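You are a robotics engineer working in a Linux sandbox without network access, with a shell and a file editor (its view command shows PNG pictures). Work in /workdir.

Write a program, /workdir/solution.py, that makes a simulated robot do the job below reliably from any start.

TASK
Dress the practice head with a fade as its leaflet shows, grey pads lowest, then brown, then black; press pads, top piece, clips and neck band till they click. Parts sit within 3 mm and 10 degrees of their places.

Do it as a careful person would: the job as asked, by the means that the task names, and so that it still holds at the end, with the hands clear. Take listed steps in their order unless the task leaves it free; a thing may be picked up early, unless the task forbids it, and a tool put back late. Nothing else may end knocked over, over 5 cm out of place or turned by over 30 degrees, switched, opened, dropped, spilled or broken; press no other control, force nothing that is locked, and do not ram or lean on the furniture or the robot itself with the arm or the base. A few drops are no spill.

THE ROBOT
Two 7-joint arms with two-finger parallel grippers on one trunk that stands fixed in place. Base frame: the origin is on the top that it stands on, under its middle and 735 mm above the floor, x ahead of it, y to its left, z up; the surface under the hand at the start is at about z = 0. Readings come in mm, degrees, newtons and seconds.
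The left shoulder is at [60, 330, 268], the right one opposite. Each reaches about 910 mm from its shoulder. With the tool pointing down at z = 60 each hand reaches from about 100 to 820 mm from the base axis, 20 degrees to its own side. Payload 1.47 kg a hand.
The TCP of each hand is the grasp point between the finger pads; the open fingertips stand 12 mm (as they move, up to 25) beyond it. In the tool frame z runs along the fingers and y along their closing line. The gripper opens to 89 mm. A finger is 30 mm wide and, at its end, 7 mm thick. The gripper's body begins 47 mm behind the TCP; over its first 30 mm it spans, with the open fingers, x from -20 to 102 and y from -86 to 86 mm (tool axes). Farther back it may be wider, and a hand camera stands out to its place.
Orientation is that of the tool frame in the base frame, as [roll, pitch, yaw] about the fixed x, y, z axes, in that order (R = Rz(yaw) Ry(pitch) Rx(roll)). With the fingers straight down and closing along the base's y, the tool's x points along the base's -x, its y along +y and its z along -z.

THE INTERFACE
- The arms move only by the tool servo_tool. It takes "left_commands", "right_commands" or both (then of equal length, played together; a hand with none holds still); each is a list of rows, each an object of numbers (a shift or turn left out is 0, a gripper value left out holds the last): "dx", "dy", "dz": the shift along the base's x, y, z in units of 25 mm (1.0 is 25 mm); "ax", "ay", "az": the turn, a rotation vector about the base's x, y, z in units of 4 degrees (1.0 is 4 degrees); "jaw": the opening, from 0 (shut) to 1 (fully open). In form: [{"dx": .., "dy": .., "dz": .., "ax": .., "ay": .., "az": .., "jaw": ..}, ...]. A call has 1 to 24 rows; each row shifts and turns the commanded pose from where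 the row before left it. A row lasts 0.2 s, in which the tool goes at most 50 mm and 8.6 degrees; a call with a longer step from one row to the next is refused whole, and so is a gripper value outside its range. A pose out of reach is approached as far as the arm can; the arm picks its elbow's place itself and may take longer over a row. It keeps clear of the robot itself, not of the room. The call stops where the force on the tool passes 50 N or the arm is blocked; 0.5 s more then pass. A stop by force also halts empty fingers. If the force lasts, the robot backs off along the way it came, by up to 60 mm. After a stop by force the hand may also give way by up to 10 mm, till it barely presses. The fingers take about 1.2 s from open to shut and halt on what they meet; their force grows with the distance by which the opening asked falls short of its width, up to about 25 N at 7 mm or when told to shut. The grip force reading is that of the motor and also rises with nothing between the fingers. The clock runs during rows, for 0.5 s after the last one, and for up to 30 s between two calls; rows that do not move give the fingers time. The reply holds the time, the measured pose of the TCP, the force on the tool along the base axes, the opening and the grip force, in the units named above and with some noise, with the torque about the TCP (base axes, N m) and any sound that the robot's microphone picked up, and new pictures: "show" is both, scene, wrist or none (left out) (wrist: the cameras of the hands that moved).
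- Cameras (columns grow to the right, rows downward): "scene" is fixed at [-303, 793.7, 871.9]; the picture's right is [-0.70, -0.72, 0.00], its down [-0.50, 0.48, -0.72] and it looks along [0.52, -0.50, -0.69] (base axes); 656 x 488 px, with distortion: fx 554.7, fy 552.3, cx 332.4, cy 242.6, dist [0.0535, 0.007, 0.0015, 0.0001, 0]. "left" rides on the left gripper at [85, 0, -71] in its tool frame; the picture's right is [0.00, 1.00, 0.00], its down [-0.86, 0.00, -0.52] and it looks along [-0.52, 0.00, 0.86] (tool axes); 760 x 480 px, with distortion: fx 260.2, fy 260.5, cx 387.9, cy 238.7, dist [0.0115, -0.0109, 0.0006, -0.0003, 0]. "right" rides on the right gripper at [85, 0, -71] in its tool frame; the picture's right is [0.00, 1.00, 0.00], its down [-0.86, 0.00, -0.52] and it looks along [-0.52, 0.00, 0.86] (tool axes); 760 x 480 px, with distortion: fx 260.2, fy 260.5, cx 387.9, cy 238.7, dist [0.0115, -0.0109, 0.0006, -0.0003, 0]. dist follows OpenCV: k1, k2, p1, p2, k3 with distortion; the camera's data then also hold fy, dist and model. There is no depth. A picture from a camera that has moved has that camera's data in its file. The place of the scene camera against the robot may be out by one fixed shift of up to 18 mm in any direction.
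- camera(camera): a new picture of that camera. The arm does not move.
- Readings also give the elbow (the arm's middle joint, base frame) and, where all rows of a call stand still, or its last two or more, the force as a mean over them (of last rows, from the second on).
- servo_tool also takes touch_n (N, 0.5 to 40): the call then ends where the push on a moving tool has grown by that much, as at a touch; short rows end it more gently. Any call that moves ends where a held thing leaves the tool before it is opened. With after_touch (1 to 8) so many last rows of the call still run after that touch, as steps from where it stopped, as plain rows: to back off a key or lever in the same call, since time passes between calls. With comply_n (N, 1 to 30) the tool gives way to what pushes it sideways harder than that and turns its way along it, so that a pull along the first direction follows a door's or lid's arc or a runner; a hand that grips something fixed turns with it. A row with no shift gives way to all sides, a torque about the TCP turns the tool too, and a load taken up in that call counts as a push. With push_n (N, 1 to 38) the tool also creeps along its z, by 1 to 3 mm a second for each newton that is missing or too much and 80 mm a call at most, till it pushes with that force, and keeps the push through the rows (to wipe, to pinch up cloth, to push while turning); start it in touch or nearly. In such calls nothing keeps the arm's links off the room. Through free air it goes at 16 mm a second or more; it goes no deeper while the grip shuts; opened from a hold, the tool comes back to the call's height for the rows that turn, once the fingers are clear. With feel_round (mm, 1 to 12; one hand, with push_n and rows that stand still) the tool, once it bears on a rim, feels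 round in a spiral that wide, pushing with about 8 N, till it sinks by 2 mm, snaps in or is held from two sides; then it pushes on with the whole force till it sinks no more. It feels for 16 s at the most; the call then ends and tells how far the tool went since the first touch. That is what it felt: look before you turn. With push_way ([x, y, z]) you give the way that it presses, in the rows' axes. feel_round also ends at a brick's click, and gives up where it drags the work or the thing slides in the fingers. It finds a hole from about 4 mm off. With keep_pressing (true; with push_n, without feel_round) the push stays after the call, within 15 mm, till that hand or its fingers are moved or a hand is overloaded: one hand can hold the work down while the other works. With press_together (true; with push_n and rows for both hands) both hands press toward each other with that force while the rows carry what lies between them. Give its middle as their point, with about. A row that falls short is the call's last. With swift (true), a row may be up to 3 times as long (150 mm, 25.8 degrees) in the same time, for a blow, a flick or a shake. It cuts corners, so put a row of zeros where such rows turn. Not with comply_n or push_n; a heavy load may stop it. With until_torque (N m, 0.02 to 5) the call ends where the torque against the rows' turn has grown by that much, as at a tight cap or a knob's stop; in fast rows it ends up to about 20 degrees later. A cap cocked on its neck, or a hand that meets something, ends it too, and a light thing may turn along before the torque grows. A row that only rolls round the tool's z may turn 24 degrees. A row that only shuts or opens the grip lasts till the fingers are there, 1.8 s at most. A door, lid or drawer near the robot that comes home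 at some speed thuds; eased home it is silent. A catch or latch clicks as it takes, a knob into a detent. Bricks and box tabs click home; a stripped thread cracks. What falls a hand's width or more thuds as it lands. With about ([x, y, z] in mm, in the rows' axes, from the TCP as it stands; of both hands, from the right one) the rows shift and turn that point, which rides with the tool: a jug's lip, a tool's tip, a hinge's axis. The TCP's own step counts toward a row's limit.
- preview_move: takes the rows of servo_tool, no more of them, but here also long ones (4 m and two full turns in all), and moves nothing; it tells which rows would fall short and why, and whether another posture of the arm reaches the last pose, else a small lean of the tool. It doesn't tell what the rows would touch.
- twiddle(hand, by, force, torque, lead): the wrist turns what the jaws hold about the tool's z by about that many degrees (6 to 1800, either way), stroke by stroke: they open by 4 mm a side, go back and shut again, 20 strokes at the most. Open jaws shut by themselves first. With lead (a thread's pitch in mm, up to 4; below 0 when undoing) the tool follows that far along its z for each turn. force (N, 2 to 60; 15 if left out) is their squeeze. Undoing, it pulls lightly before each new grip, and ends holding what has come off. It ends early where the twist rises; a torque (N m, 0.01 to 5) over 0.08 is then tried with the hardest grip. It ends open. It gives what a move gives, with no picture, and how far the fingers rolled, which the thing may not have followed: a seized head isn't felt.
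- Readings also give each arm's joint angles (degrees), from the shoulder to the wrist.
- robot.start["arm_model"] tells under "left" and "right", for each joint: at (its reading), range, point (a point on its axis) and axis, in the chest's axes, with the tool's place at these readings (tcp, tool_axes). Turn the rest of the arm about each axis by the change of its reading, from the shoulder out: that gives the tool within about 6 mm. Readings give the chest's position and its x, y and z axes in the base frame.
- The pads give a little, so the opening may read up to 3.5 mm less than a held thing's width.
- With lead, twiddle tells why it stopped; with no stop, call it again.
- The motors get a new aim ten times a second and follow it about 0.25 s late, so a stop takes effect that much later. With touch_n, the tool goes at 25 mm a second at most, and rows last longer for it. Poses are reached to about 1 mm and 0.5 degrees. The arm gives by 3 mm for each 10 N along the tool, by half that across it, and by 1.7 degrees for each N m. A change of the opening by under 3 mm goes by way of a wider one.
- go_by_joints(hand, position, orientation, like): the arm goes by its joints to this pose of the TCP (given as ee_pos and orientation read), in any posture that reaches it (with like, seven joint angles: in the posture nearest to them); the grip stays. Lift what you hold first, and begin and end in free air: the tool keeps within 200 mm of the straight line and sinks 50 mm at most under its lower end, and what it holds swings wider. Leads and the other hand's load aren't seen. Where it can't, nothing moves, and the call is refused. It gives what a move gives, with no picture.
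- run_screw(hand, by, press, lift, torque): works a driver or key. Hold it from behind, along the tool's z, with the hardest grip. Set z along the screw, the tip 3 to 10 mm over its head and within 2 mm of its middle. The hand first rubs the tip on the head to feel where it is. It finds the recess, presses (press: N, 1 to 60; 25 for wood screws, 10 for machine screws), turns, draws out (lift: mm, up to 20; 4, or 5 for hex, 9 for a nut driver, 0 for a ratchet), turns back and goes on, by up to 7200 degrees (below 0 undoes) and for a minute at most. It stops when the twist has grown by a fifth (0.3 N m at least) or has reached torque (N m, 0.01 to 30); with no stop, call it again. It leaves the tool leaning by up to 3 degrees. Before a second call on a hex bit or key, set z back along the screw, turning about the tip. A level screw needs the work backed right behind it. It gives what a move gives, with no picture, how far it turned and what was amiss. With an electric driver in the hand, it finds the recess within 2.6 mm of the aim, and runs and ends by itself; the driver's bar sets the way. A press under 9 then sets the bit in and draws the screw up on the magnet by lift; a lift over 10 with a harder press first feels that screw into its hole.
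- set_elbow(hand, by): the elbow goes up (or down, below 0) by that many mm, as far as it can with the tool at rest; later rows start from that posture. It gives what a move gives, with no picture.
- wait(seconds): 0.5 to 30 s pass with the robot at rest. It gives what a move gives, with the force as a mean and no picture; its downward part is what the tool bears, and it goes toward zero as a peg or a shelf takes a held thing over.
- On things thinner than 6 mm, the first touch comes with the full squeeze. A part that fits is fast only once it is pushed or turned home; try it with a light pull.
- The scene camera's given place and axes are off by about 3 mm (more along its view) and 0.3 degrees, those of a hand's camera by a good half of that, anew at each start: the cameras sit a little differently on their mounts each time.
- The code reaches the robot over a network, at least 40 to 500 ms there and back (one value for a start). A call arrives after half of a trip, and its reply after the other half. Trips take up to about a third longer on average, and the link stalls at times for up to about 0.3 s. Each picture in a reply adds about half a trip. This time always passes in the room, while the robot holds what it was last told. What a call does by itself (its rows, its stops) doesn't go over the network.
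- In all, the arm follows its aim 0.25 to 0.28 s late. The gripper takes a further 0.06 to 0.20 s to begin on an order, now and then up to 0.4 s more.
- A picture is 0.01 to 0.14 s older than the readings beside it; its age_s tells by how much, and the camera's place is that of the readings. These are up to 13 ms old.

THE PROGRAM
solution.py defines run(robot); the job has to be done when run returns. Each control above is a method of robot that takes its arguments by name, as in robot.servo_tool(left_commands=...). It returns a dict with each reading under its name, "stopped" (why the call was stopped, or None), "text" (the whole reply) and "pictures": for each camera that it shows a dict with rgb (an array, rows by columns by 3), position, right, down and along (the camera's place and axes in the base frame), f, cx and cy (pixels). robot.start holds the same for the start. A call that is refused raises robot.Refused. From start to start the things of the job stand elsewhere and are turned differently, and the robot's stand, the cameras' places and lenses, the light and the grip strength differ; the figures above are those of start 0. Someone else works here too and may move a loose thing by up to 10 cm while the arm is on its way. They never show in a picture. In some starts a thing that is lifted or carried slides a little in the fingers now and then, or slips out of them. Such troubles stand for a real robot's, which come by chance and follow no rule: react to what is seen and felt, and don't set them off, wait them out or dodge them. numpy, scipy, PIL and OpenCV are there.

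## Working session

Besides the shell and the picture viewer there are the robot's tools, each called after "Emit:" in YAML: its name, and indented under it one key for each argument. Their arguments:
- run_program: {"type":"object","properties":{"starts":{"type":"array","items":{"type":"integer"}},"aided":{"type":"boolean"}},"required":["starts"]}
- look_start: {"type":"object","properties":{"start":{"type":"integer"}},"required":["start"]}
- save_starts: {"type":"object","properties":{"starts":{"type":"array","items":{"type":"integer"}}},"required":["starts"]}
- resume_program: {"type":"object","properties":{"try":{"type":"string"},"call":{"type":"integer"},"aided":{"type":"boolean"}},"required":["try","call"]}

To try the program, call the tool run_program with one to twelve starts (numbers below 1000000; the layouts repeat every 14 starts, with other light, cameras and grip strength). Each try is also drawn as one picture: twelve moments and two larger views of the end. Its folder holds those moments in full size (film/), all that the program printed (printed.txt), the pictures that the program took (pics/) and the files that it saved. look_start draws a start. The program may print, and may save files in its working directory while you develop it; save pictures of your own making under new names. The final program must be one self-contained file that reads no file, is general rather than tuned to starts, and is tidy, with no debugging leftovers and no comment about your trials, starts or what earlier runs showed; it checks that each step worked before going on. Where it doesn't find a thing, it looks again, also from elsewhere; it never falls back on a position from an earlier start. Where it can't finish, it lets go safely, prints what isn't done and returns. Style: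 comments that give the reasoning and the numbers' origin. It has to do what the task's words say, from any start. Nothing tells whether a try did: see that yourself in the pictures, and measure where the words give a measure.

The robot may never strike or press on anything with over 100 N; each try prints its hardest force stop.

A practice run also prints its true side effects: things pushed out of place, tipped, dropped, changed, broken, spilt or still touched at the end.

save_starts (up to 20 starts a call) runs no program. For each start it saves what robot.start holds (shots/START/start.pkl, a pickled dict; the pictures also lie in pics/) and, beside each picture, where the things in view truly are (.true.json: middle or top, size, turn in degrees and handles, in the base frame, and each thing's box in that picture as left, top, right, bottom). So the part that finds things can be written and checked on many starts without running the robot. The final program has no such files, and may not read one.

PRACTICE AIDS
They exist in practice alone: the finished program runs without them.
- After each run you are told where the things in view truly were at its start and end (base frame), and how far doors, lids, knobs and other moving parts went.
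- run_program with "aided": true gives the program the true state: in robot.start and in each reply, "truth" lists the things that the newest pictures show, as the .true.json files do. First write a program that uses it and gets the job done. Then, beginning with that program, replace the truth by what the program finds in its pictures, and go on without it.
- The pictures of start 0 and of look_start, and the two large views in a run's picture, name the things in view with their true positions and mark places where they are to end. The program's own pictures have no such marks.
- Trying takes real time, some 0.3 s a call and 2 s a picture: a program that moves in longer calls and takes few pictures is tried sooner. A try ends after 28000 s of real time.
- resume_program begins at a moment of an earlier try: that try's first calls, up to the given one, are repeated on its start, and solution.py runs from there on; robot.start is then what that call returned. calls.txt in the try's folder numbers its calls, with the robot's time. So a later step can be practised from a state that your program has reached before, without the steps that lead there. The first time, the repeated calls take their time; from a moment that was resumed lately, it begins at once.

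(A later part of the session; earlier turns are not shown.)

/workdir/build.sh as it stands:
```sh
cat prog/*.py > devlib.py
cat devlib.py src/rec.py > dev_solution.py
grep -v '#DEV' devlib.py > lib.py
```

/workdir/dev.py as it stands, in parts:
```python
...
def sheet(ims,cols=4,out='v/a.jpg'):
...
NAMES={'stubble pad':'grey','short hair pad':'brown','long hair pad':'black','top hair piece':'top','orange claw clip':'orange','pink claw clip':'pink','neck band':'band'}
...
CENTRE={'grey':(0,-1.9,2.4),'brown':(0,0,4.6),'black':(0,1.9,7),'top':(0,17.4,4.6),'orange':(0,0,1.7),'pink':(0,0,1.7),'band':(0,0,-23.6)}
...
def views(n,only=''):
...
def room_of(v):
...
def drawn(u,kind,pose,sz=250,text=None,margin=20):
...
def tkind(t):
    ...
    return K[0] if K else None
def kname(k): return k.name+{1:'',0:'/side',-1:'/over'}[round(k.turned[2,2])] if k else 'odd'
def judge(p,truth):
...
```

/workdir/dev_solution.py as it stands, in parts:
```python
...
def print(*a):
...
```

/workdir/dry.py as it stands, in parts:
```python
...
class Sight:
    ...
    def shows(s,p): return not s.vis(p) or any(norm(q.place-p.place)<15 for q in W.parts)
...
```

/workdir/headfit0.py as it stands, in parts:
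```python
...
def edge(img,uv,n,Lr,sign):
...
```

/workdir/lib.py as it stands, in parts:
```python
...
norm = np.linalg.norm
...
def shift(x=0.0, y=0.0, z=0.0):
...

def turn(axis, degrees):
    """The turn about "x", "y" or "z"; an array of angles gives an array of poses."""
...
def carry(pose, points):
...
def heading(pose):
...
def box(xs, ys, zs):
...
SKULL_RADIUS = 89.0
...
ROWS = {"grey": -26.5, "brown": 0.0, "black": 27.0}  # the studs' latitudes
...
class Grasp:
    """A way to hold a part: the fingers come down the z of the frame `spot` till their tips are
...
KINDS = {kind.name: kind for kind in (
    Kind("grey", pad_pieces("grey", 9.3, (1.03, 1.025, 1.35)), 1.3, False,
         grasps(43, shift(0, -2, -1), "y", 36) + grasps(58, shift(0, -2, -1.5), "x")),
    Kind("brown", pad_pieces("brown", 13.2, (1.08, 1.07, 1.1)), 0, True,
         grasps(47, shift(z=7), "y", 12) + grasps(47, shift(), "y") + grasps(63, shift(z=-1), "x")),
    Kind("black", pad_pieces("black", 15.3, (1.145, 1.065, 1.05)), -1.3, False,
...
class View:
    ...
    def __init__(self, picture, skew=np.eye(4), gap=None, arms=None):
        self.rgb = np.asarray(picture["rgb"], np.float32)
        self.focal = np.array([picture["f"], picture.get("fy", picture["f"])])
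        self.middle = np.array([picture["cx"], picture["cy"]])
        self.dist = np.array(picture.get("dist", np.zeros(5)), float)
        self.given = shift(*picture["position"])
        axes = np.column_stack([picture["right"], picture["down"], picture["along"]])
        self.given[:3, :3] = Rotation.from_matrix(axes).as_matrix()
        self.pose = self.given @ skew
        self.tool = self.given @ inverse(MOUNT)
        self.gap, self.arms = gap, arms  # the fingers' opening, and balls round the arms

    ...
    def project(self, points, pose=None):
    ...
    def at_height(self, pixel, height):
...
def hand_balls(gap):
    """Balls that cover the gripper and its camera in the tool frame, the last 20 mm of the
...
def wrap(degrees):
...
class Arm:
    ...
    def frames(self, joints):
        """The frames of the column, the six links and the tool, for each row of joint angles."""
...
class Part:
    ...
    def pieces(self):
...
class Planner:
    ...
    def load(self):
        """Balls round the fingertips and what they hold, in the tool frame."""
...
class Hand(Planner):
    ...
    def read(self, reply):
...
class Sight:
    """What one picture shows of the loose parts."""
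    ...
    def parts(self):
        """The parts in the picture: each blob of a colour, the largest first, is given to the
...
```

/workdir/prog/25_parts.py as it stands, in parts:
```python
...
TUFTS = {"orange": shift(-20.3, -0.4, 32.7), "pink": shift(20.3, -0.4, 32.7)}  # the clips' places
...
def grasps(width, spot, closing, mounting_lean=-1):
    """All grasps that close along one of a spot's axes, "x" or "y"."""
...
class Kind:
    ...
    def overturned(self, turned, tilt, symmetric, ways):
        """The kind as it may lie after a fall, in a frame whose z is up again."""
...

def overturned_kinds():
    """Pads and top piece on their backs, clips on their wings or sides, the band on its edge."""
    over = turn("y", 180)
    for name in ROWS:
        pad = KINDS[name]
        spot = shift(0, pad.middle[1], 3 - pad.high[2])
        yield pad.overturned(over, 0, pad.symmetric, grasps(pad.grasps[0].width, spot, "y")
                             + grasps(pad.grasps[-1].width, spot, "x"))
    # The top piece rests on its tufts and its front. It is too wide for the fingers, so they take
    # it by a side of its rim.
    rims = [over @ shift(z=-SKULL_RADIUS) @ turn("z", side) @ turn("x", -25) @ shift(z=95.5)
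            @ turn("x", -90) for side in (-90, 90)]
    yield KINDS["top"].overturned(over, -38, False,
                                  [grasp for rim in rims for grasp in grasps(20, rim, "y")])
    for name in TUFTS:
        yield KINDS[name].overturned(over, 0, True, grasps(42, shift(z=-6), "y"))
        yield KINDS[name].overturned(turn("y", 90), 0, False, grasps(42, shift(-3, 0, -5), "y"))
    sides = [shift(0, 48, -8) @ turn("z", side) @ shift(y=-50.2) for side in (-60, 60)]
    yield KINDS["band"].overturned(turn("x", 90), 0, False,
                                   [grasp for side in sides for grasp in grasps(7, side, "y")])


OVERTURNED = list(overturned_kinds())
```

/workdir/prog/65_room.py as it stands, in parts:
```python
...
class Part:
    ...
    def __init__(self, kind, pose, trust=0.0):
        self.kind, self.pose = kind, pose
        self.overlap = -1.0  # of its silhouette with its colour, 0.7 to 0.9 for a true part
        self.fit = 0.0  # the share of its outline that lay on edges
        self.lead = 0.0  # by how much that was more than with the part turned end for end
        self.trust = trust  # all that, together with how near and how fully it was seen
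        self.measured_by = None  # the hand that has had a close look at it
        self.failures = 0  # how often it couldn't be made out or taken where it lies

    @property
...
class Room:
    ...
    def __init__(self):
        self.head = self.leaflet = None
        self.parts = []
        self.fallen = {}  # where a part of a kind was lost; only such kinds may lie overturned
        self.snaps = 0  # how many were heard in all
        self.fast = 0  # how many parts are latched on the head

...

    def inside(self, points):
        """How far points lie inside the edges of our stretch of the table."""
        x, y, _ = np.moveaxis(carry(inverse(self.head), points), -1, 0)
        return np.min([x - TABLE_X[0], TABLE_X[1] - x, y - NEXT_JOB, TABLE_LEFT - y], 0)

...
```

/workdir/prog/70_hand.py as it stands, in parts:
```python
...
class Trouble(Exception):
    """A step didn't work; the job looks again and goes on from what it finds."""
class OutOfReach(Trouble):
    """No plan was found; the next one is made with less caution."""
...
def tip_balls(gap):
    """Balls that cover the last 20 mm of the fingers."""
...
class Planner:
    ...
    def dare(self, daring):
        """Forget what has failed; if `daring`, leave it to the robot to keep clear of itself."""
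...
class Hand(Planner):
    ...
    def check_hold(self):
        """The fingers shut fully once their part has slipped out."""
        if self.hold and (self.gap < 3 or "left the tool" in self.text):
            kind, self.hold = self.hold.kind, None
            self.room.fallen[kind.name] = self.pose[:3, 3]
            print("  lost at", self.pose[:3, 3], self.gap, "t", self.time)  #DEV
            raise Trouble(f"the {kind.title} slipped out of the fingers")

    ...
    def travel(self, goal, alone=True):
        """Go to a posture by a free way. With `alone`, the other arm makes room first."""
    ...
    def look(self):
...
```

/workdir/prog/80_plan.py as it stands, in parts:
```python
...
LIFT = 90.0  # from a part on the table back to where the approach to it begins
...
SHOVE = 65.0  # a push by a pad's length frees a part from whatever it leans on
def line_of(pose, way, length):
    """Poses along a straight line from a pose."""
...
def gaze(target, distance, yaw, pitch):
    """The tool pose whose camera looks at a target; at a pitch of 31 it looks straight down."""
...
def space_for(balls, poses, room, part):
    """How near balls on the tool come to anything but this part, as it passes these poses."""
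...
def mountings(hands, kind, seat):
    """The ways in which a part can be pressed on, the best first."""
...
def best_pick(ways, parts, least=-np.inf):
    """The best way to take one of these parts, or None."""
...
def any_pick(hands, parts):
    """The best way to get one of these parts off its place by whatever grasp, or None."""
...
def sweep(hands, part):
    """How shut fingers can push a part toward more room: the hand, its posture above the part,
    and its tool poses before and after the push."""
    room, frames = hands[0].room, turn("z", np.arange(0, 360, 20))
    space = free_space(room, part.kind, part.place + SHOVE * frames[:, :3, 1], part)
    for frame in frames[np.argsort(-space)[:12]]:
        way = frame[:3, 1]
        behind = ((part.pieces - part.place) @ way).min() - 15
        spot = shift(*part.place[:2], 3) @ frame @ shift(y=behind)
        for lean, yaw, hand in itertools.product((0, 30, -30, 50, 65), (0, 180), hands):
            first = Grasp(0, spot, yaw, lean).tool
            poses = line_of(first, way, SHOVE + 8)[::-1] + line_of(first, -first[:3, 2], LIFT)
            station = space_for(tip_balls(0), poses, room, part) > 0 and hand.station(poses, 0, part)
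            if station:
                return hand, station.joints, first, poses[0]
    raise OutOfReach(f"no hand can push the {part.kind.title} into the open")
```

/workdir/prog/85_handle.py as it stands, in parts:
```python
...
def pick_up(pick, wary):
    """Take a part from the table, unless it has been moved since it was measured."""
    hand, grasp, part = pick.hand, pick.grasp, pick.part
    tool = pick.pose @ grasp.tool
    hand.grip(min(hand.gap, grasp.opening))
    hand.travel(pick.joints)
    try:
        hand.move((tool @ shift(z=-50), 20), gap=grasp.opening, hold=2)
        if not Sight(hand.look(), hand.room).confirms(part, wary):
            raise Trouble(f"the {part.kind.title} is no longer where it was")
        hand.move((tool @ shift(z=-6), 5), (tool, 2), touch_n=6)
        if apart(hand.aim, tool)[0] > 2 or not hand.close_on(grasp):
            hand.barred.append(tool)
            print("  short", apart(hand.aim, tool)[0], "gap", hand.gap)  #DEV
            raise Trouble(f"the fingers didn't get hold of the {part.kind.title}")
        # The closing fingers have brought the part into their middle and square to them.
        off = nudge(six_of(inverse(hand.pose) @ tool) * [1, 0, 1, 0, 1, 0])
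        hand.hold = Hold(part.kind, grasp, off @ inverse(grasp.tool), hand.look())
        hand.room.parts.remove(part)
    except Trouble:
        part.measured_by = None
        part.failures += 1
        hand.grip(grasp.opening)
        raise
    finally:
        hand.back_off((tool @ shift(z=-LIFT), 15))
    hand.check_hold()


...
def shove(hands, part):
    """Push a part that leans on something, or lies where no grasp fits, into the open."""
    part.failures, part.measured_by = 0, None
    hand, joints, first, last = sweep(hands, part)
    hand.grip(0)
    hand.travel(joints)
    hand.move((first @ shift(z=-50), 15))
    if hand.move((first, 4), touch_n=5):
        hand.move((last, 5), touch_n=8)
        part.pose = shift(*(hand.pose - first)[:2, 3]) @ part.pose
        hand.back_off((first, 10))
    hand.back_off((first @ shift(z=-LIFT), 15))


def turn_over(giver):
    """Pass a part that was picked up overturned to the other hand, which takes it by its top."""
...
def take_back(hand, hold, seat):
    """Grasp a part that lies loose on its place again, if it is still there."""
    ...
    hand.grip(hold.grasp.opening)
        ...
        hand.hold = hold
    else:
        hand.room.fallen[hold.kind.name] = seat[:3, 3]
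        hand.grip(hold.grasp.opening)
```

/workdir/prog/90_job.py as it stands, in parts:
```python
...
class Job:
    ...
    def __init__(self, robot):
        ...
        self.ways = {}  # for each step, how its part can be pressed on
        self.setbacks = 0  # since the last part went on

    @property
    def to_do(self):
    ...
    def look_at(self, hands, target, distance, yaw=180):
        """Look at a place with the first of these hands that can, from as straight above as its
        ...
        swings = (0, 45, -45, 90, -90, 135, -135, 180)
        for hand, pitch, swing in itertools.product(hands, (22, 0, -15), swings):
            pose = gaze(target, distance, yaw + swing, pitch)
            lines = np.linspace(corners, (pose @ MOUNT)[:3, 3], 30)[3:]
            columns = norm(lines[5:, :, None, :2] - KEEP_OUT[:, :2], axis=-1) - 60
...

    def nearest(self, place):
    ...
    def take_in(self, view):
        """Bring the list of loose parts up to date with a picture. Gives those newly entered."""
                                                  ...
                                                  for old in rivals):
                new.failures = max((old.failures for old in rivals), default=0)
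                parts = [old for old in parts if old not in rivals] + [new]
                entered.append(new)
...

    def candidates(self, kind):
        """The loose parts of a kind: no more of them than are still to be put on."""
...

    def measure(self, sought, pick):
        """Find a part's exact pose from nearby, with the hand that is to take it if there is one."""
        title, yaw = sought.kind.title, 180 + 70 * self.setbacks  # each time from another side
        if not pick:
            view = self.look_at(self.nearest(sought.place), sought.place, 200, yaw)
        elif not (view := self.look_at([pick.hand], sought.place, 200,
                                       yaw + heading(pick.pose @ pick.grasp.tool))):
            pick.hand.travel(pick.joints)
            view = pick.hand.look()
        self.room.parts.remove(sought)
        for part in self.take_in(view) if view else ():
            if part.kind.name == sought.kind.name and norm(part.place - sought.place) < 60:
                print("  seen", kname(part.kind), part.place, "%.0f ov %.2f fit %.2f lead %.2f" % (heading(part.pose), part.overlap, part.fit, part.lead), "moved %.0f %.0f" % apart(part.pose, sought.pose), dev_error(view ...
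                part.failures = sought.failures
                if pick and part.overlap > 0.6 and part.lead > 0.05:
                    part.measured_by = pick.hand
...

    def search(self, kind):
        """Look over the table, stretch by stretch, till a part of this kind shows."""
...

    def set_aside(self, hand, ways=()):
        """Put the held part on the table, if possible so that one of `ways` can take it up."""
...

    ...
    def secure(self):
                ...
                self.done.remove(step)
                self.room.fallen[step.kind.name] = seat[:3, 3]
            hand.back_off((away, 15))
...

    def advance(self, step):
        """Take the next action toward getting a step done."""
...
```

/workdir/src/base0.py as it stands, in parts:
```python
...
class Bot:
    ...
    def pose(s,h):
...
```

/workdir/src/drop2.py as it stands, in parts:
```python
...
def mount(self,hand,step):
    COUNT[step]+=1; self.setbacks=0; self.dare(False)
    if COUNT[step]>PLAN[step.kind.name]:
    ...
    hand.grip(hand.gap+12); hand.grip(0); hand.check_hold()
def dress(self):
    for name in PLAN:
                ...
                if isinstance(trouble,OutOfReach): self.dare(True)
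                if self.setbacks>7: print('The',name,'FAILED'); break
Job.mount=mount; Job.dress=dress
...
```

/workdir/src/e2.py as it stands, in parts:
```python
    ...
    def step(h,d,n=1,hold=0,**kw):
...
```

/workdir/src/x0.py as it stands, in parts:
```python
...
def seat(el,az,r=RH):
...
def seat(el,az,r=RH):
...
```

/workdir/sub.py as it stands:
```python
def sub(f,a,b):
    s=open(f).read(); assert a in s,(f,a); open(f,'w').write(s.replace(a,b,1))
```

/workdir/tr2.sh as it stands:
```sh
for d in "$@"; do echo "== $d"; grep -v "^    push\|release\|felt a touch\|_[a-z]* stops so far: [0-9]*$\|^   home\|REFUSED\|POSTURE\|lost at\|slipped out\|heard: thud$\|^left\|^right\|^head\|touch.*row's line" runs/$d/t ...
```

```bash
cd /workdir && cat > t_show.py <<'E'
"""t_show.py kind run:num ... : crops round the true part nearest the picture's middle"""
from dev import *
import sys
ims=[]; kind=None
for a in sys.argv[1:]:
    if ':' not in a: kind=a; continue
    r,n=a.split(':'); v=list(views(r,'^%03d'%int(n)).values())[0]
    T=[t for t in v.P['truth'] if NAMES.get(t['name'])==kind]
    t=min(T,key=lambda t:norm(v.project(t['centre'])-v.middle)) if T else dict(centre=v.at_height(v.middle,10),yaw=0)
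    u=v.project(t['centre']); h=int((85 if kind in('top','band') else 55)*260/norm(t['centre']-v.place))
    im=cv2.resize(cv2.getRectSubPix((255*(v.rgb[...,::-1]/255)**.7).astype(np.uint8),(2*h,2*h),tuple(u)),(200,200),interpolation=cv2.INTER_CUBIC)
    cv2.putText(im,'%s t%s z%d y%d'%(a,t.get('tilt'),t['centre'][2],t['yaw']),(2,11),0,.38,(0,255,255)); ims.append(im)
sheet(ims,min(7,len(ims)))
E
sh tr2.sh 023_start22 | grep "drop\|seen\|The \|SHOVE\|meeting" | cut -c1-125 | head -70
```

```text
 seen band [ 318.8 -194.2 28.3] 168 ov 0.96 fit 0.82 lead 1.00 moved 1 0 ERR [0.1 0.2] -0 025_measure
 seen band [559.6 379.7 28.3] 135 ov 0.90 fit 0.79 lead 1.00 moved 0 0 ERR [0.8 1.2] -0 046_measure
 drop neck band at [564. 207. 253.] tilt 13
 seen band [565.8 159.2 28.3] 49 ov 0.69 fit 0.36 lead 1.00 moved 49 10 ERR [18.8 4.6] -1 063_measure
 seen band [550.4 135.2 28.3] 50 ov 0.74 fit 0.35 lead 1.00 moved 29 1 ERR [-9.5 0.7] -0 074_measure
 seen band [570. 157.1 28.3] 50 ov 0.73 fit 0.62 lead 1.00 moved 29 1 ERR [19.9 -0.3] 0 085_measure
 SHOVE band [570. 157.1 28.3]
 seen band [538.5 115.2 28.3] 49 ov 0.72 fit 0.41 lead 1.00 moved 52 1 ERR [-21. -2.9] 0 101_measure
 seen band [565.1 151.5 28.3] 50 ov 0.76 fit 0.46 lead 1.00 moved 45 1 ERR [23.9 0.4] 1 113_measure
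 seen band [540.4 118.8 28.3] 49 ov 0.72 fit 0.40 lead 1.00 moved 41 1 ERR [-17.1 -2.1] -0 125_measure
 SHOVE band [540.4 118.8 28.3]
 seen band [610.5 178.4 28.3] 59 ov 0.66 fit 0.28 lead 1.00 moved 25 10 ERR [10.4 -4.7] 4 144_measure
The band FAILED
 seen top [487.6 195.2 23.6] -57 ov 0.89 fit 0.57 lead 0.18 moved 1 0 ERR [0.5 1.7] -1 158_measure
 drop top piece at [474. 168. 185.] tilt 8
 seen top/over [323.7 125.2 22.2] 104 ov 0.81 fit 0.23 lead 0.06 moved 1 2 ERR [3.7 6.8] 173 231_measure
 meeting -10 50
 seen top [ 178.7 -516.9 23.6] 44 ov 0.91 fit 0.62 lead 0.27 moved 3 1 ERR [0.6 2. ] -1 282_measure
 seen top [ 250.5 -589. 23.6] 50 ov 0.91 fit 0.64 lead 0.23 moved 1 3 ERR [-0.4 1.5] 1 305_measure
 drop top piece at [ 293. -579. 139.] tilt 14
 seen top [ 245.1 -547.9 23.6] 69 ov 0.92 fit 0.59 lead 0.20 moved 1 1 ERR [-0.4 1.1] 1 323_measure
 seen top [500.2 280.3 23.6] -1 ov 0.88 fit 0.56 lead 0.18 moved 0 1 ERR [0.2 1.8] -1 346_measure
The top ok
 seen black [277.6 216.6 10.3] -81 ov 0.81 fit 0.52 lead 0.14 moved 1 0 ERR [ 0.4 -0.3] -1 363_measure
 drop black pad at [342. 174. 161.] tilt 11
 seen black [356.1 201. 10.3] -91 ov 0.82 fit 0.55 lead 0.15 moved 2 0 ERR [ 0. -2.8] -0 377_measure
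 drop black pad at [359. 198. 128.] tilt 2
 seen black [287.5 120. 10.3] -12 ov 0.85 fit 0.57 lead 0.19 moved 1 2 ERR [0.5 0.3] 0 393_measure
The black ok
 seen grey [ 325.1 -454.4 7.6] -24 ov 0.85 fit 0.88 lead 0.23 moved 0 0 ERR [ 0.2 -0.5] -1 411_measure
 drop grey pad at [ 344. -422. 105.] tilt 11
 seen grey [153.5 45.3 7.6] 152 ov 0.88 fit 0.84 lead 0.26 moved 2 1 ERR [0.1 0.6] -1 427_measure
 drop grey pad at [151. 47. 120.] tilt 9
 seen grey [400. 377.9 7.6] -163 ov 0.87 fit 0.90 lead 0.28 moved 3 0 ERR [ 1. -0.4] 0 444_measure
 seen grey [300.1 279.4 7.6] -90 ov 0.87 fit 0.88 lead 0.27 moved 1 0 ERR [-0.4 -0.1] -0 488_measure
The grey ok
 seen pink [ 74.3 -223.9 14.3] 134 ov 0.81 fit 0.95 lead 1.00 moved 2 0 ERR [0.6 0.5] -0 510_measure
 drop pink clip at [ 157. -225. 168.] tilt 31
 seen pink [ 53.6 -190.4 14.3] 33 ov 0.52 fit 0.38 lead 1.00 moved 15 44 ERR [ 3.3 -1.4] 168 540_measure
 seen pink/side [ 40. -200.2 8.4] -45 ov 0.71 fit 0.49 lead 0.14 moved 18 78 ERR [ -0.7 -13.6] 90 550_measure
 seen pink/side [ 48.9 -189.3 8.4] 16 ov 0.50 fit 0.24 lead 0.03 moved 9 34 ERR [-0.6 1.9] 151 576_measure
 seen pink/side [ 51.7 -187.6 8.4] 139 ov 0.50 fit 0.28 lead 0.03 moved 6 123 ERR [ 0.9 -3.7] -86 580_measure
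 seen pink/side [ 50.8 -189.5 8.4] 126 ov 0.57 fit 0.27 lead 0.02 moved 12 58 ERR [ 0.7 -1.6] -99 600_measure
 seen pink/side [ 48.6 -189.1 8.4] 17 ov 0.51 fit 0.23 lead 0.02 moved 5 109 ERR [-0.7 2.2] 152 604_measure
The pink FAILED
```

```bash
cd /workdir && python t_show.py band 23.16:46 23.16:51 23.16:57 23.22:63 23.22:74 23.22:144 top 23.16:176 23.16:199 23.16:217 23.22:231 pink 23.16:485 23.22:540 23.22:550 23.22:580
```

```text
(no output)
```

View /workdir/v/a.jpg

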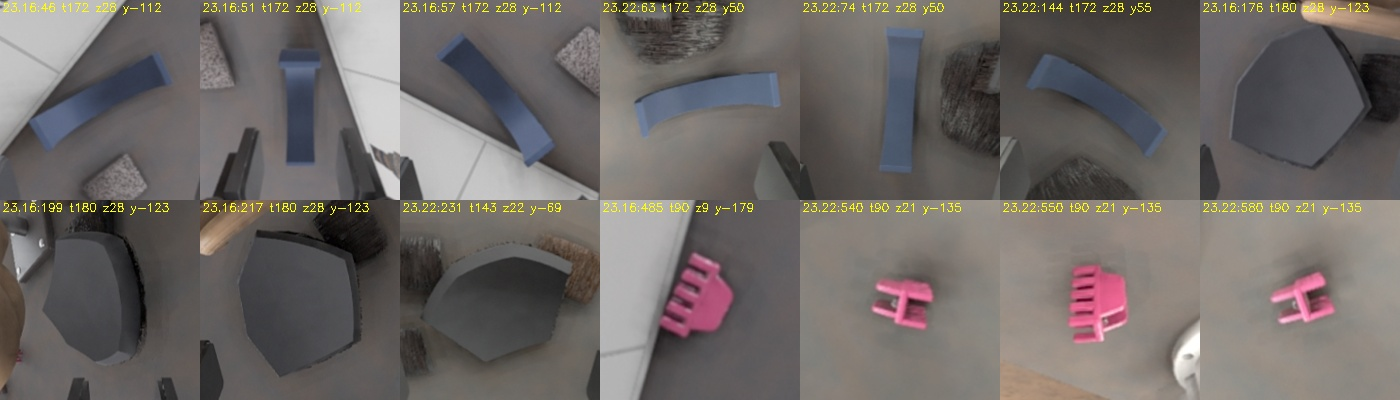

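```bash
cd /workdir && cat > t_rest.py <<'E'
from dev import *
import sys
for d in sorted(glob.glob('runs/%s/log.pkl'%sys.argv[1])):
    L=pickle.load(open(d,'rb')); seen={}
    for P in L:
        for t in P.get('truth') or []:
            if t['name'] in NAMES and t.get('tilt',0)>12 and t['centre'][2]<40 and not P.get('hold'): seen.setdefault((NAMES[t['name']],t['tilt'],int(t['centre'][2]),int(t['centre'][0]),int(t['centre'][1])),[]).append((norm(np.subtract(t['centre'],P['position'])),P['name'][:3]))
    if seen: print(d[5:16],'; '.join('%s t%d z%d (%d,%d)'%k+' #%s'%min(v)[1] for k,v in seen.items()))
E
python t_rest.py '02*'
```

```text
021_start0/ grey t180 z8 (443,-229) #101; grey t180 z8 (442,-229) #104; grey t180 z8 (260,-60) #125; grey t179 z8 (261,-60) #128; grey t180 z8 (241,-100) #142; grey t180 z8 (241,-99) #145; grey t180 z8 (241,-80) #162; grey t180 z8 (240,-80) #179; grey t179 z8 (241,-81) #196
021_start3/ black t180 z12 (583,150) #388; black t180 z12 (585,151) #391; black t180 z12 (281,220) #469; black t180 z12 (280,219) #430; black t177 z12 (282,221) #433; black t180 z12 (280,220) #449; black t179 z12 (280,221) #452; black t180 z12 (279,220) #485; black t179 z12 (279,221) #488
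021_start6/ brown t180 z10 (372,-62) #252; brown t180 z10 (478,150) #274; brown t178 z11 (479,149) #277; brown t180 z10 (382,-202) #319
022_start14 grey t25 z15 (384,16) #137
022_start17 band t90 z13 (573,111) #425; band t90 z13 (575,107) #445; orange t90 z9 (421,-293) #505; orange t90 z9 (421,-294) #508; orange t90 z9 (463,-283) #522; orange t90 z9 (463,-284) #525; pink t90 z9 (362,-308) #605; pink t90 z9 (363,-308) #608
022_start19 top t143 z22 (368,8) #450
023_start16 band t172 z28 (479,-232) #073; band t172 z28 (483,-222) #108; band t172 z28 (488,-143) #371; top t180 z28 (384,183) #176; top t158 z39 (380,181) #235; top t143 z22 (270,-316) #469; black t180 z12 (257,-173) #439; grey t78 z20 (438,364) #381; pink t90 z9 (500,-258) #520; pink t90 z9 (159,-121) #538
023_start22 band t172 z28 (557,142) #067; band t172 z28 (550,133) #105; band t172 z28 (601,172) #353; top t143 z22 (330,123) #218; top t144 z24 (320,121) #239; grey t180 z8 (161,96) #515; band t172 z28 (601,173) #495; pink t90 z21 (50,-191) #583
```

```bash
cd /workdir && cat > t1.py <<'E'
from dev import *
from scipy.spatial import ConvexHull
for n,k in KINDS.items():
    P=k.pieces.reshape(-1,3); vol=np.array([ConvexHull(p).volume for p in k.pieces]); c=(k.pieces.mean(1)*vol[:,None]).sum(0)/vol.sum()
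    rng=np.random.default_rng(0); D=rng.normal(size=(600,3)); D/=norm(D,axis=1,keepdims=True); V=P[ConvexHull(P).vertices]-c
    for s in [.06]*60+[.02]*30+[.005]*20:
        T=D[:,None]+rng.normal(0,s,(len(D),12,3)); T[:,0]=D; T/=norm(T,axis=-1,keepdims=True); h=(T@V.T).max(-1); D=T[np.arange(len(D)),h.argmin(1)]
    out=[]
    for d in D:
        for o in out:
            if o[0]@d>.985: o[1]+=1; break
        else: out.append([d,1])
    print(n,' | '.join('%s %d%% h%.0f'%(o[0].round(2).tolist(),o[1]/6,(V@o[0]).max()) for o in sorted(out,key=lambda o:-o[1]) if o[1]>8))
E
python t1.py
```

```text
grey [0.06, 0.05, 1.0] 46% h7 | [0.0, -0.02, -1.0] 34% h8 | [0.0, 1.0, -0.05] 7% h20 | [0.0, -1.0, -0.06] 4% h21 | [-0.98, -0.15, -0.09] 4% h25 | [0.98, -0.15, -0.09] 2% h25
brown [-0.05, 0.06, 1.0] 42% h9 | [0.0, -0.0, -1.0] 31% h11 | [0.0, 0.99, -0.11] 9% h21 | [-0.01, -0.99, -0.11] 7% h21 | [-0.99, -0.01, -0.17] 5% h29 | [0.99, -0.01, -0.17] 3% h29
black [-0.04, -0.04, 1.0] 39% h10 | [0.0, 0.02, -1.0] 29% h11 | [-0.01, -1.0, -0.08] 10% h20 | [0.0, 1.0, -0.09] 9% h21 | [-0.96, 0.14, -0.23] 6% h26 | [0.96, 0.14, -0.23] 4% h26
top [0.0, -0.1, -0.99] 48% h19 | [-0.0, 0.62, 0.78] 43% h26 | [0.0, -0.84, 0.55] 8% h43
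orange [-0.99, -0.0, 0.13] 32% h8 | [1.0, 0.0, 0.0] 25% h8 | [0.0, 0.0, -1.0] 15% h14 | [0.0, 0.79, 0.62] 9% h17 | [0.0, -0.79, 0.62] 9% h17 | [-0.0, 0.0, 1.0] 6% h15
pink [-0.99, -0.0, 0.13] 32% h8 | [1.0, 0.0, 0.0] 25% h8 | [0.0, 0.0, -1.0] 15% h14 | [0.0, 0.79, 0.62] 9% h17 | [0.0, -0.79, 0.62] 9% h17 | [-0.0, 0.0, 1.0] 6% h15
band [-0.0, 1.0, 0.0] 34% h13 | [0.0, -1.0, 0.0] 28% h13 | [-0.1, 0.0, 0.99] 13% h22 | [0.1, 0.0, 0.99] 13% h22 | [0.0, 0.0, -1.0] 10% h34
```

```bash
cd /workdir && python - <<'E'
from sub import sub
s=open('prog/25_parts.py').read()
i=s.index('def overturned_kinds'); j=s.index('OVERTURNED =')
s=s[:i]+'''def overturned_kinds():
    """The parts on their backs, and the clips and the band on their sides too."""
    def across(width, spots):
        return [grasp for spot in spots for grasp in grasps(width, spot, "y")]

    over = turn("y", 180)
    for name in ROWS:
        pad = KINDS[name]
        spot = shift(0, pad.middle[1], 3 - pad.high[2])
        yield pad.overturned(over, 0, pad.symmetric, grasps(pad.grasps[0].width, spot, "y")
                             + grasps(pad.grasps[-1].width, spot, "x"))
    # The top piece stands on its tufts or tips onto its front. It is too wide for the fingers, so
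    # they take it by a side of its rim.
    rims = [over @ shift(z=-SKULL_RADIUS) @ turn("z", side) @ turn("x", -25) @ shift(z=95.5)
            @ turn("x", -90) for side in (-90, 90)]
    for tilt in (0, -38):
        yield KINDS["top"].overturned(over, tilt, False, across(20, rims))
    for name in TUFTS:
        yield KINDS[name].overturned(over, 0, True, across(42, [shift(z=-6)]))
        yield KINDS[name].overturned(turn("y", 90), 0, False, across(42, [shift(-3, 0, -5)]))
    # The band is taken off its middle, which is left for the other hand.
    sides = [shift(0, 48, -8) @ turn("z", side) @ shift(y=-50.2) for side in (-60, 60)]
    yield KINDS["band"].overturned(turn("x", 90), 0, False, across(7, sides))
    yield KINDS["band"].overturned(over, 0, True, across(26, [shift(38, 0, 5)]))


'''+s[j:]
open('prog/25_parts.py','w').write(s)
E
sh build.sh
sed -i "s/^def kname(k): return k.name+{1:'',0:'\/side',-1:'\/over'}\[round(k.turned\[2,2\])\]/&+'T'*(k.lying[2,2]<.9)/" dev.py src/rec.py; sed -i "s/'T'\*(k.lying\[2,2\]<.9)/'T'*bool(k.lying[2,2]<.9)/" dev.py src/rec.py; sed -i 's/-a)<25/-a)<15/' dev.py
sh tr2.sh 023_start22 | sed -n '/drop top piece at . 474/,/The top/p' | cut -c1-120 | head -40
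cat > t_fit.py <<'E'
"""t_fit.py kind regex runs.."""
from dev import *
import sys
ims=[]; name=sys.argv[1]
for r in sys.argv[3:]:
  for n,v in views(r,sys.argv[2]).items():
    if v.P['hold'] or v.P['gap']<25: continue
    for t in v.P['truth']:
        if NAMES.get(t['name'])!=name or t.get('tilt',0)<30 or norm(t['centre']-v.place)>300 or norm(v.project(t['centre'])-v.middle)>90 or norm(v.tool[:3,3]-t['centre'])<50: continue
        room=room_of(v); room.fallen={name:0}; S=Sight(v,room); P=[p for p in S.parts() if norm(p.place-t['centre'])<50]; d=v.place-t['centre']
        s='%s %s %s d%d ob%d: '%(r,n[:6],kname(tkind(t)),norm(d),np.degrees(np.arccos(d[2]/norm(d))))
        for p in P[:1]:
            U=p.pose@p.kind.turned; s+='%s e %s yaw %.0f | '%(kname(p.kind),(carry(U,CENTRE[name])-t['centre']).round(),wrap(heading(U)-t['yaw']))+' '.join('%s %.2f/%.2f/%.2f'%(kname(m.kind),m.overlap,m.fit,m.lead) for m in p.rivals); ims.append(drawn(v,p.kind,p.pose,200,r+':'+n[:5]))
        print(s)
sheet(ims[:14],7)
E
python t_fit.py band "measure|pick" 23.16 23.22 22.17 | head -30;  python t_fit.py top "measure|pick" 23.16 23.22
```

```text
23.16 046_me band/over d199 ob5: band/over e [-0. -2.  0.] yaw 1 | band/over 0.83/0.82/1.00
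23.16 051_pi band/over d197 ob30: band/over e [-1. -3.  0.] yaw 0 | band 0.75/0.48/1.00 band/over 0.79/0.75/1.00
23.16 057_me band/over d199 ob6: band/over e [-0. -1.  0.] yaw 0 | band/over 0.82/0.88/1.00
23.16 062_pi band/over d196 ob30: band/over e [-1. -3.  0.] yaw 0 | band 0.75/0.51/1.00 band/over 0.79/0.76/1.00
23.16 069_me band/over d203 ob13: band/over e [-1. -3.  0.] yaw 0 | band/over 0.81/0.79/1.00
23.16 073_pi band/over d181 ob20: band/over e [-2. -5.  0.] yaw 0 | band 0.69/0.30/1.00 band/over 0.78/0.78/1.00
23.16 094_me band/over d203 ob14: band/over e [2. 3. 0.] yaw 1 | band/over 0.83/0.91/1.00
23.16 099_pi band/over d192 ob26: band/over e [2. 2. 0.] yaw 1 | band 0.74/0.48/1.00 band/over 0.80/0.83/1.00
23.16 104_me band/over d201 ob9: band/over e [1. 2. 0.] yaw 1 | band/over 0.84/0.86/1.00
23.16 108_pi band/over d191 ob27: band/over e [1. 2. 0.] yaw 1 | band 0.74/0.48/1.00 band/over 0.80/0.82/1.00
23.16 115_me band/over d200 ob10: band/over e [1. 2. 0.] yaw 0 | band/over 0.82/0.84/1.00
23.16 119_pi band/over d199 ob31: band/over e [1. 2. 0.] yaw 0 | band 0.70/0.43/1.00 band/over 0.76/0.80/1.00
23.16 142_me band/over d199 ob5: band/over e [1. 0. 0.] yaw 0 | band 0.73/0.46/1.00 band/over 0.72/0.85/1.00
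23.16 146_pi band/over d183 ob21: band/over e [-1. -2.  0.] yaw -0 | band 0.70/0.48/1.00 band/over 0.75/0.70/1.00
23.22 063_me band/over d201 ob11: band/over e [1. 2. 0.] yaw -180 | band/over 0.86/0.84/1.00
23.22 067_pi band/over d177 ob29: band/over e [3. 5. 0.] yaw 180 | band 0.74/0.52/1.00 band/over 0.83/0.55/1.00
23.22 074_me band/over d197 ob3: band/over e [1. 2. 0.] yaw -180 | band/over 0.88/0.82/1.00
23.22 078_pi band/over d194 ob14: band/over e [2. 2. 0.] yaw -180 | band/over 0.85/0.81/1.00
23.22 085_me band/over d201 ob11: band/over e [-1. -0.  0.] yaw 180 | band/over 0.89/0.77/1.00
23.22 089_pi band/over d202 ob22: band/over e [2. 3. 0.] yaw -180 | band 0.73/0.29/1.00 band/over 0.81/0.84/1.00
23.22 101_me band/over d202 ob13: band/over e [-3. -2.  0.] yaw -179 | band/over 0.88/0.84/1.00
23.22 105_pi band/over d181 ob20: band/over e [-3. -3.  0.] yaw -180 | band/over 0.85/0.77/1.00
23.22 113_me band/over d203 ob14: band/over e [-3. -2.  0.] yaw -180 | band 0.76/0.46/1.00 band/over 0.85/0.81/1.00
23.22 117_pi band/over d201 ob40: band/over e [-2. -2.  0.] yaw -180 | band/over 0.84/0.75/1.00
23.22 125_me band/over d199 ob8: band/over e [-2. -1.  0.] yaw -179 | band/over 0.88/0.84/1.00
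23.22 129_pi band/over d198 ob30: band/over e [-3. -2.  0.] yaw -180 | band 0.73/0.55/1.00 band/over 0.81/0.80/1.00
23.22 144_me band/over d201 ob10: band/over e [-2. -1.  0.] yaw -179 | band/over 0.81/0.88/1.00
23.22 148_pi band/over d194 ob29: band/over e [-2. -2.  0.] yaw -180 | band 0.74/0.47/1.00 band/over 0.75/0.77/1.00
22.17 445_me band/side d209 ob7: band/side e [ 2. -2. -0.] yaw 175 | band/side 0.78/0.76/0.72
22.17 658_me band/side d215 ob7: band/side e [ 0. -1. -0.] yaw -180 | band/side 0.83/0.82/0.77
23.16 176_me top/over d194 ob8: top/over e [ 1.  1. -1.] yaw -1 | top/over 0.89/0.69/0.37 top/overT 0.87/0.39/0.23
23.16 183_me top/over d195 ob8: top/over e [ 0.  2. -1.] yaw -0 | top/over 0.94/0.57/0.31 top/overT 0.85/0.35/0.16
23.16 193_me top/over d196 ob9: top/over e [ 5.  7. -1.] yaw -71 | top/over 0.89/0.49/0.15 top/overT 0.87/0.43/0.27
23.16 199_pi top/over d200 ob50: top/over e [-14. -24.  -1.] yaw -87 | top/over 0.65/0.14/0.05 top/overT 0.58/0.18/0.08
23.16 204_me top/over d195 ob8: top/over e [ 0.  2. -1.] yaw -0 | top/over 0.93/0.58/0.33 top/overT 0.85/0.40/0.20
23.16 210_me top/over d197 ob10: top/over e [ 1.  2. -1.] yaw -1 | top/over 0.94/0.57/0.33 top/overT 0.87/0.30/0.09
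23.16 217_me top/over d196 ob9: top/over e [ 0.  2. -1.] yaw -0 | top/over 0.94/0.57/0.31 top/overT 0.85/0.30/0.10
23.16 221_pi top/over d210 ob55: top/over e [-30. -20.  -1.] yaw -41 | top/over 0.70/0.15/0.04 top/overT 0.67/0.28/0.23
23.16 227_me top/over d195 ob8: top/over e [-1.  2. -1.] yaw -4 | top/over 0.89/0.51/0.24 top/overT 0.83/0.34/0.15
23.16 232_pi top/over d220 ob70: top/overT e [ 4. -1. -8.] yaw 166 | top/over 0.51/0.20/0.14 top/overT 0.56/0.26/0.09
23.22 183_me top/overT d200 ob10: top/overT e [-5.  1. -2.] yaw -7 | top/over 0.90/0.28/0.08 top/overT 0.90/0.34/0.16
23.22 218_me top/overT d198 ob5: top/overT e [-1. -1. -2.] yaw -2 | top/over 0.83/0.17/0.00 top/overT 0.89/0.51/0.26
23.22 231_me top/overT d199 ob6: top/overT e [-8.  2. -2.] yaw -7 | top/overT 0.81/0.23/0.06
23.22 236_pi top/overT d222 ob62: 
```

View /workdir/v/a.jpg

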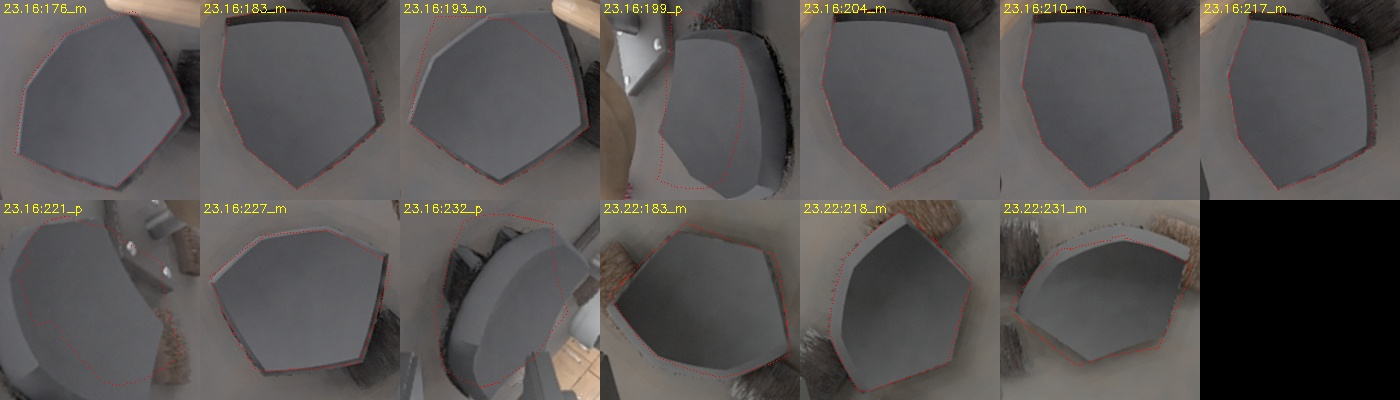

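```bash
cd /workdir && python - <<'E'
from sub import sub
sub('prog/65_room.py','''        self.failures = 0  # how often it couldn't be made out or taken where it lies
''','')
sub('prog/65_room.py','''        self.fallen = {}  # where a part of a kind was lost; only such kinds may lie overturned
''','''        self.fallen = {}  # where a part of a kind was lost; only such kinds may lie overturned
        self.unchecked = []  # those of these places that haven't been looked at since
''')
sub('prog/65_room.py','''    def inside(self, points):''','''    def lose(self, kind, place):
        self.fallen[kind.name] = place * [1, 1, 0]
        self.unchecked.append(self.fallen[kind.name])

    def inside(self, points):''')
sub('prog/70_hand.py','self.room.fallen[kind.name] = self.pose[:3, 3]','self.room.lose(kind, self.pose[:3, 3])')
sub('prog/85_handle.py','hand.room.fallen[hold.kind.name] = seat[:3, 3]','hand.room.lose(hold.kind, seat[:3, 3])')
sub('prog/90_job.py','self.room.fallen[step.kind.name] = seat[:3, 3]','self.room.lose(step.kind, seat[:3, 3])')
sub('prog/85_handle.py','''        part.failures += 1
''','')
sub('prog/85_handle.py','''    part.failures, part.measured_by = 0, None
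''','''    part.measured_by = None
''')
sub('prog/90_job.py','''                new.failures = max((old.failures for old in rivals), default=0)
''','')
sub('prog/90_job.py','''                part.failures = sought.failures
''','')
sub('prog/90_job.py','''                part.failures += 1
''','')
sub('prog/90_job.py','''        self.setbacks = 0  # since the last part went on
''','''        self.setbacks = 0  # since the last part went on
        self.snags = []  # where since then a part couldn't be made out or taken
''')
sub('prog/90_job.py','''            self.setbacks = 0
            self.dare(False)''','''            self.setbacks, self.snags = 0, []
            self.dare(False)''')
s=open('prog/90_job.py').read()
i=s.index('    def advance(self'); j=s.index('    def dress(self')
s=s[:i]+'''    def take(self, part, pick):
        """Measure a part, or pick it up if that is done. After three failures at one place it is
        pushed elsewhere instead."""
        snags = sum(norm(place - part.place) < 50 for place in self.snags)
        try:
            if snags >= 3:
                print("  SHOVE", kname(part.kind), part.place)  #DEV
                self.snags = []
                shove(self.hands, part)
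            elif not pick or part.measured_by is not pick.hand:
                self.measure(part, pick)
            else:
                pick_up(pick, wary=not snags)
        except Trouble:
            self.snags.append(part.place)
            raise

    def advance(self, step):
        """Take the next action toward getting a step done."""
        kind = step.kind
        if self.setbacks > 1:  # something may have knocked its part over
            self.room.fallen.setdefault(kind.name, self.room.head[:3, 3])
        if self.setbacks or step not in self.ways:
            self.ways[step] = mountings(self.hands, kind, step.seat)
        if not self.ways[step]:
            raise OutOfReach(f"no hand reaches the place of the {kind.title}")
        for hand in self.hands:
            if hand.hold:
                self.set_aside(hand, self.ways[step] if hand.hold.kind is kind else ())
        while self.room.unchecked:
            self.scan(self.room.unchecked.pop())
        if not self.candidates(kind):
            self.search(kind)
        parts = self.candidates(kind)
        # A part that no hand can both take and press on is first moved to a better place.
        direct = best_pick(self.ways[step], [part for part in parts if part.kind is kind])
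        pick = direct or any_pick(self.hands, parts)
        if pick: print(kname(pick.part.kind), pick.hand.name, "direct" if direct else "RELAY", "w", pick.grasp.width, "lean", pick.grasp.lean, "cost", round(pick.grasp.cost), "merit %.0f" % pick.merit, pick.part.place, "t", pick.hand.time, "call", self.robot.n)  #DEV
        self.take(pick.part if pick else parts[-1], pick)
        if pick and pick.hand.hold:
            if direct:
                self.mount(pick.hand, step)
            elif pick.part.kind is not kind:
                turn_over(pick.hand)

'''+s[j:]
i=s.index('    def search(self'); j=s.index('    def set_aside(self')
s=s[:i]+'''    def scan(self, place):
        """Look at the stretch of table round a place."""
        view = self.look_at(self.nearest(place), place, 330)
        if view:
            self.take_in(view)

    def search(self, kind):
        """Look over the table, stretch by stretch, till a part of this kind shows."""
        places = carry(self.room.head, box((-230, -10, 210), range(-440, 560, 190), [10]))
        first = self.room.fallen.get(kind.name, self.room.head[:3, 3])
        for place in self.snags[-1:] + sorted(places, key=lambda place: norm(place - first)):
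            self.scan(place)
            if self.candidates(kind):
                return
        raise Trouble(f"no {kind.title} is to be seen")

'''+s[j:]
i=s.index('    def measure(self'); j=s.index('        self.room.parts.remove(sought)')
s=s[:i]+'''    def measure(self, sought, pick):
        """Find a part's exact pose from nearby, with the hand that is to take it if there is one."""
        title, place = sought.kind.title, sought.place
        if pick:
            view = self.look_at([pick.hand], place, 200, heading(pick.pose @ pick.grasp.tool) + 180)
            if not view:
                pick.hand.travel(pick.joints)
                view = pick.hand.look()
        else:
            view = self.look_at(self.nearest(place), place, 200)
'''+s[j:]
open('prog/90_job.py','w').write(s)
sub('prog/90_job.py','norm(part.place - sought.place) < 60','norm(part.place - place) < 60')
sub('prog/90_job.py','''        for hand, pitch, swing in itertools.product(hands, (22, 0, -15), swings):
            pose = gaze(target, distance, yaw + swing, pitch)
''','''        # After each setback the look comes from another side and at another slant.
        pitches = (8 if self.setbacks % 2 else 22, 0, -15)
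        for hand, pitch, swing in itertools.product(hands, pitches, swings):
            pose = gaze(target, distance, yaw + swing + 70 * self.setbacks, pitch)
''')
sub('prog/80_plan.py','''    for frame in frames[np.argsort(-space)[:12]]:
        way = frame[:3, 1]
        behind = ((part.pieces - part.place) @ way).min() - 15
        spot = shift(*part.place[:2], 3) @ frame @ shift(y=behind)
        for lean, yaw, hand in itertools.product((0, 30, -30, 50, 65), (0, 180), hands):
            first = Grasp(0, spot, yaw, lean).tool
            poses = line_of(first, way, SHOVE + 8)[::-1] + line_of(first, -first[:3, 2], LIFT)
            station = space_for(tip_balls(0), poses, room, part) > 0 and hand.station(poses, 0, part)
            if station:
                return hand, station.joints, first, poses[0]
''','''    # Fingers that hang over the part topple it if it stands on an edge.
    for overhang, frame in itertools.product((30, 0), frames[np.argsort(-space)[:10]]):
        way = frame[:3, 1]
        behind = ((part.pieces - part.place) @ way).min() - 15 - overhang / 3
        spot = shift(*part.place[:2], 3 + overhang / 10) @ frame @ shift(y=behind)
        for lean, yaw, hand in itertools.product((0, 30, -30, 50, 65), (0, 180), hands):
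            first = Grasp(0, spot @ turn("x", -overhang), yaw, lean).tool
            poses = line_of(first, way, SHOVE + 10)[::-1] + line_of(first, -first[:3, 2], LIFT)
            if space_for(np.r_[tip_balls(0), hand_balls(0)], poses, room, part) > 0:
                if station := hand.station(poses, 0, part):
                    return hand, station.joints, first, poses[0]
''')
sub('src/drop2.py','self.setbacks=0; self.dare(False)','self.setbacks=0; self.snags=[]; self.dare(False)')
sub('src/drop2.py','self.setbacks>7','self.setbacks>9')
E
sh build.sh; sh tr2.sh 023_start22 | sed -n '/drop top piece/,/The top/p' | cut -c1-120 | head -32;  export OMP_NUM_THREADS=1; (timeout 500 python dry.py 0.08 0 7 10 11 12 13 > /tmp/d1.txt 2>&1 & timeout 500 python dry.py 0.05 1 105 106 107 108 > /tmp/d2.txt 2>&1; wait); cat /tmp/d1.txt /tmp/d2.txt; grep -c SHOVE /tmp/dry/t{7,105}.txt
```

```text
 drop top piece at [474. 168. 185.] tilt 8
top/over left RELAY w 20 lean 50 merit -53 [320. 133.9 22.2] #180
!the top piece didn't show clearly where it was expected.
top/over left RELAY w 20 lean 50 merit -70 [309.3 128.3 22.2] #214
!the top piece didn't show clearly where it was expected.
 seen top/over [323.7 125.2 22.2] 104 ov 0.81 fit 0.23 lead 0.06 moved 1 2 ERR [3.7 6.8] 173 231_measure
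top/over left RELAY w 20 lean 50 merit -47 [323.7 125.2 22.2] #231
 confirm [0.45, 0.0, 0.4, 4.31] 236_pick_up
 meeting -10 50
 aside -15.0 [500. 245.7 18. 6.4 0. 0. ]
!the top piece touched something above the table.
 aside -25.0 [ 190.1 -530.1 18. 6.1 2.5 45. ]
 slid [-1.1 1.2 -0.2] 0.26 0.2 0.8 100 273_put_down
 seen top [ 178.7 -516.9 23.6] 44 ov 0.91 fit 0.62 lead 0.27 moved 3 1 ERR [0.6 2. ] -1 282_measure
top right direct w 50 lean -24 merit -15 [ 178.7 -516.9 23.6] #282
 # 291 servo_tool stopped in row 7 (right hand): the held thing left the tool; the commanded pose is now the measured on
top right direct w 50 lean -12 merit -19 [500. 260. 23.6] #292
!the top piece didn't show clearly where it was expected.
 seen top [ 250.5 -589. 23.6] 50 ov 0.91 fit 0.64 lead 0.23 moved 1 3 ERR [-0.4 1.5] 1 305_measure
top right direct w 50 lean -12 merit -16 [ 250.5 -589. 23.6] #305
 drop top piece at [ 293. -579. 139.] tilt 14
 seen top [ 245.1 -547.9 23.6] 69 ov 0.92 fit 0.59 lead 0.20 moved 1 1 ERR [-0.4 1.1] 1 323_measure
top right direct w 50 lean -12 merit -8 [ 245.1 -547.9 23.6] #323
 aside 0.0 [ 334.3 -300. 18. 5. 5. 89.9]
!the top piece touched something above the table.
 aside -14.0 [500. 265.7 18. 6.4 0. 0. ]
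 seen top [500.2 280.3 23.6] -1 ov 0.88 fit 0.56 lead 0.18 moved 0 1 ERR [0.2 1.8] -1 346_measure
top right direct w 50 lean -12 merit -11 [500.2 280.3 23.6] #346
 aside -3.0 [500. 265.7 18. 6.4 0. 0. ]
The top ok
7 cpu 15 calls 85 pics 25 relays 0 drop grey [123. -28.] | Setback: no hand can get at the grey pad. | Setback: no hand can push the grey pad into the open. | Stopping: dev.
10 cpu 32 calls 339 pics 85 relays 3 The head is dressed.
11 cpu 36 calls 379 pics 95 relays 2 drop grey [ -2. 171.] | Setback: the grey pad has slid too far in the fingers. | drop pink [178. 166.] | drop pink [223.  73.] | The head is dressed.
12 cpu 54 calls 381 pics 95 relays 3 drop brown [-223.  -27.] | drop black/over [ 11. 172.] | The head is dressed.
13 cpu 78 calls 508 pics 120 relays 5 drop grey/over [-213.  -89.] | drop brown/over [ 80. -68.] | drop orange/side [  11. -163.] | drop orange/over [  26. -117.] | The head is dressed.
105 cpu 61 calls 423 pics 104 relays 3 drop brown/over [170. 123.] | drop black [-60. 169.] | Setback: no hand can get at the pink clip. | drop pink [-175. -176.] | The head is dressed.
106 cpu 34 calls 355 pics 86 relays 2 drop band [-79. -90.] | The head is dressed.
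107 cpu 50 calls 429 pics 102 relays 3 drop brown/over [-180. -121.] | drop band/side [ -85. -123.] | Setback: the hands can't meet to turn the neck band over. | drop band [157.  89.] | The head is dressed.
108 cpu 122 calls 479 pics 107 relays 6 drop black/over [ -87. -176.] | Setback: the right arm found no way. | Stopping: dev.
/tmp/dry/t7.txt:1
/tmp/dry/t105.txt:0
```

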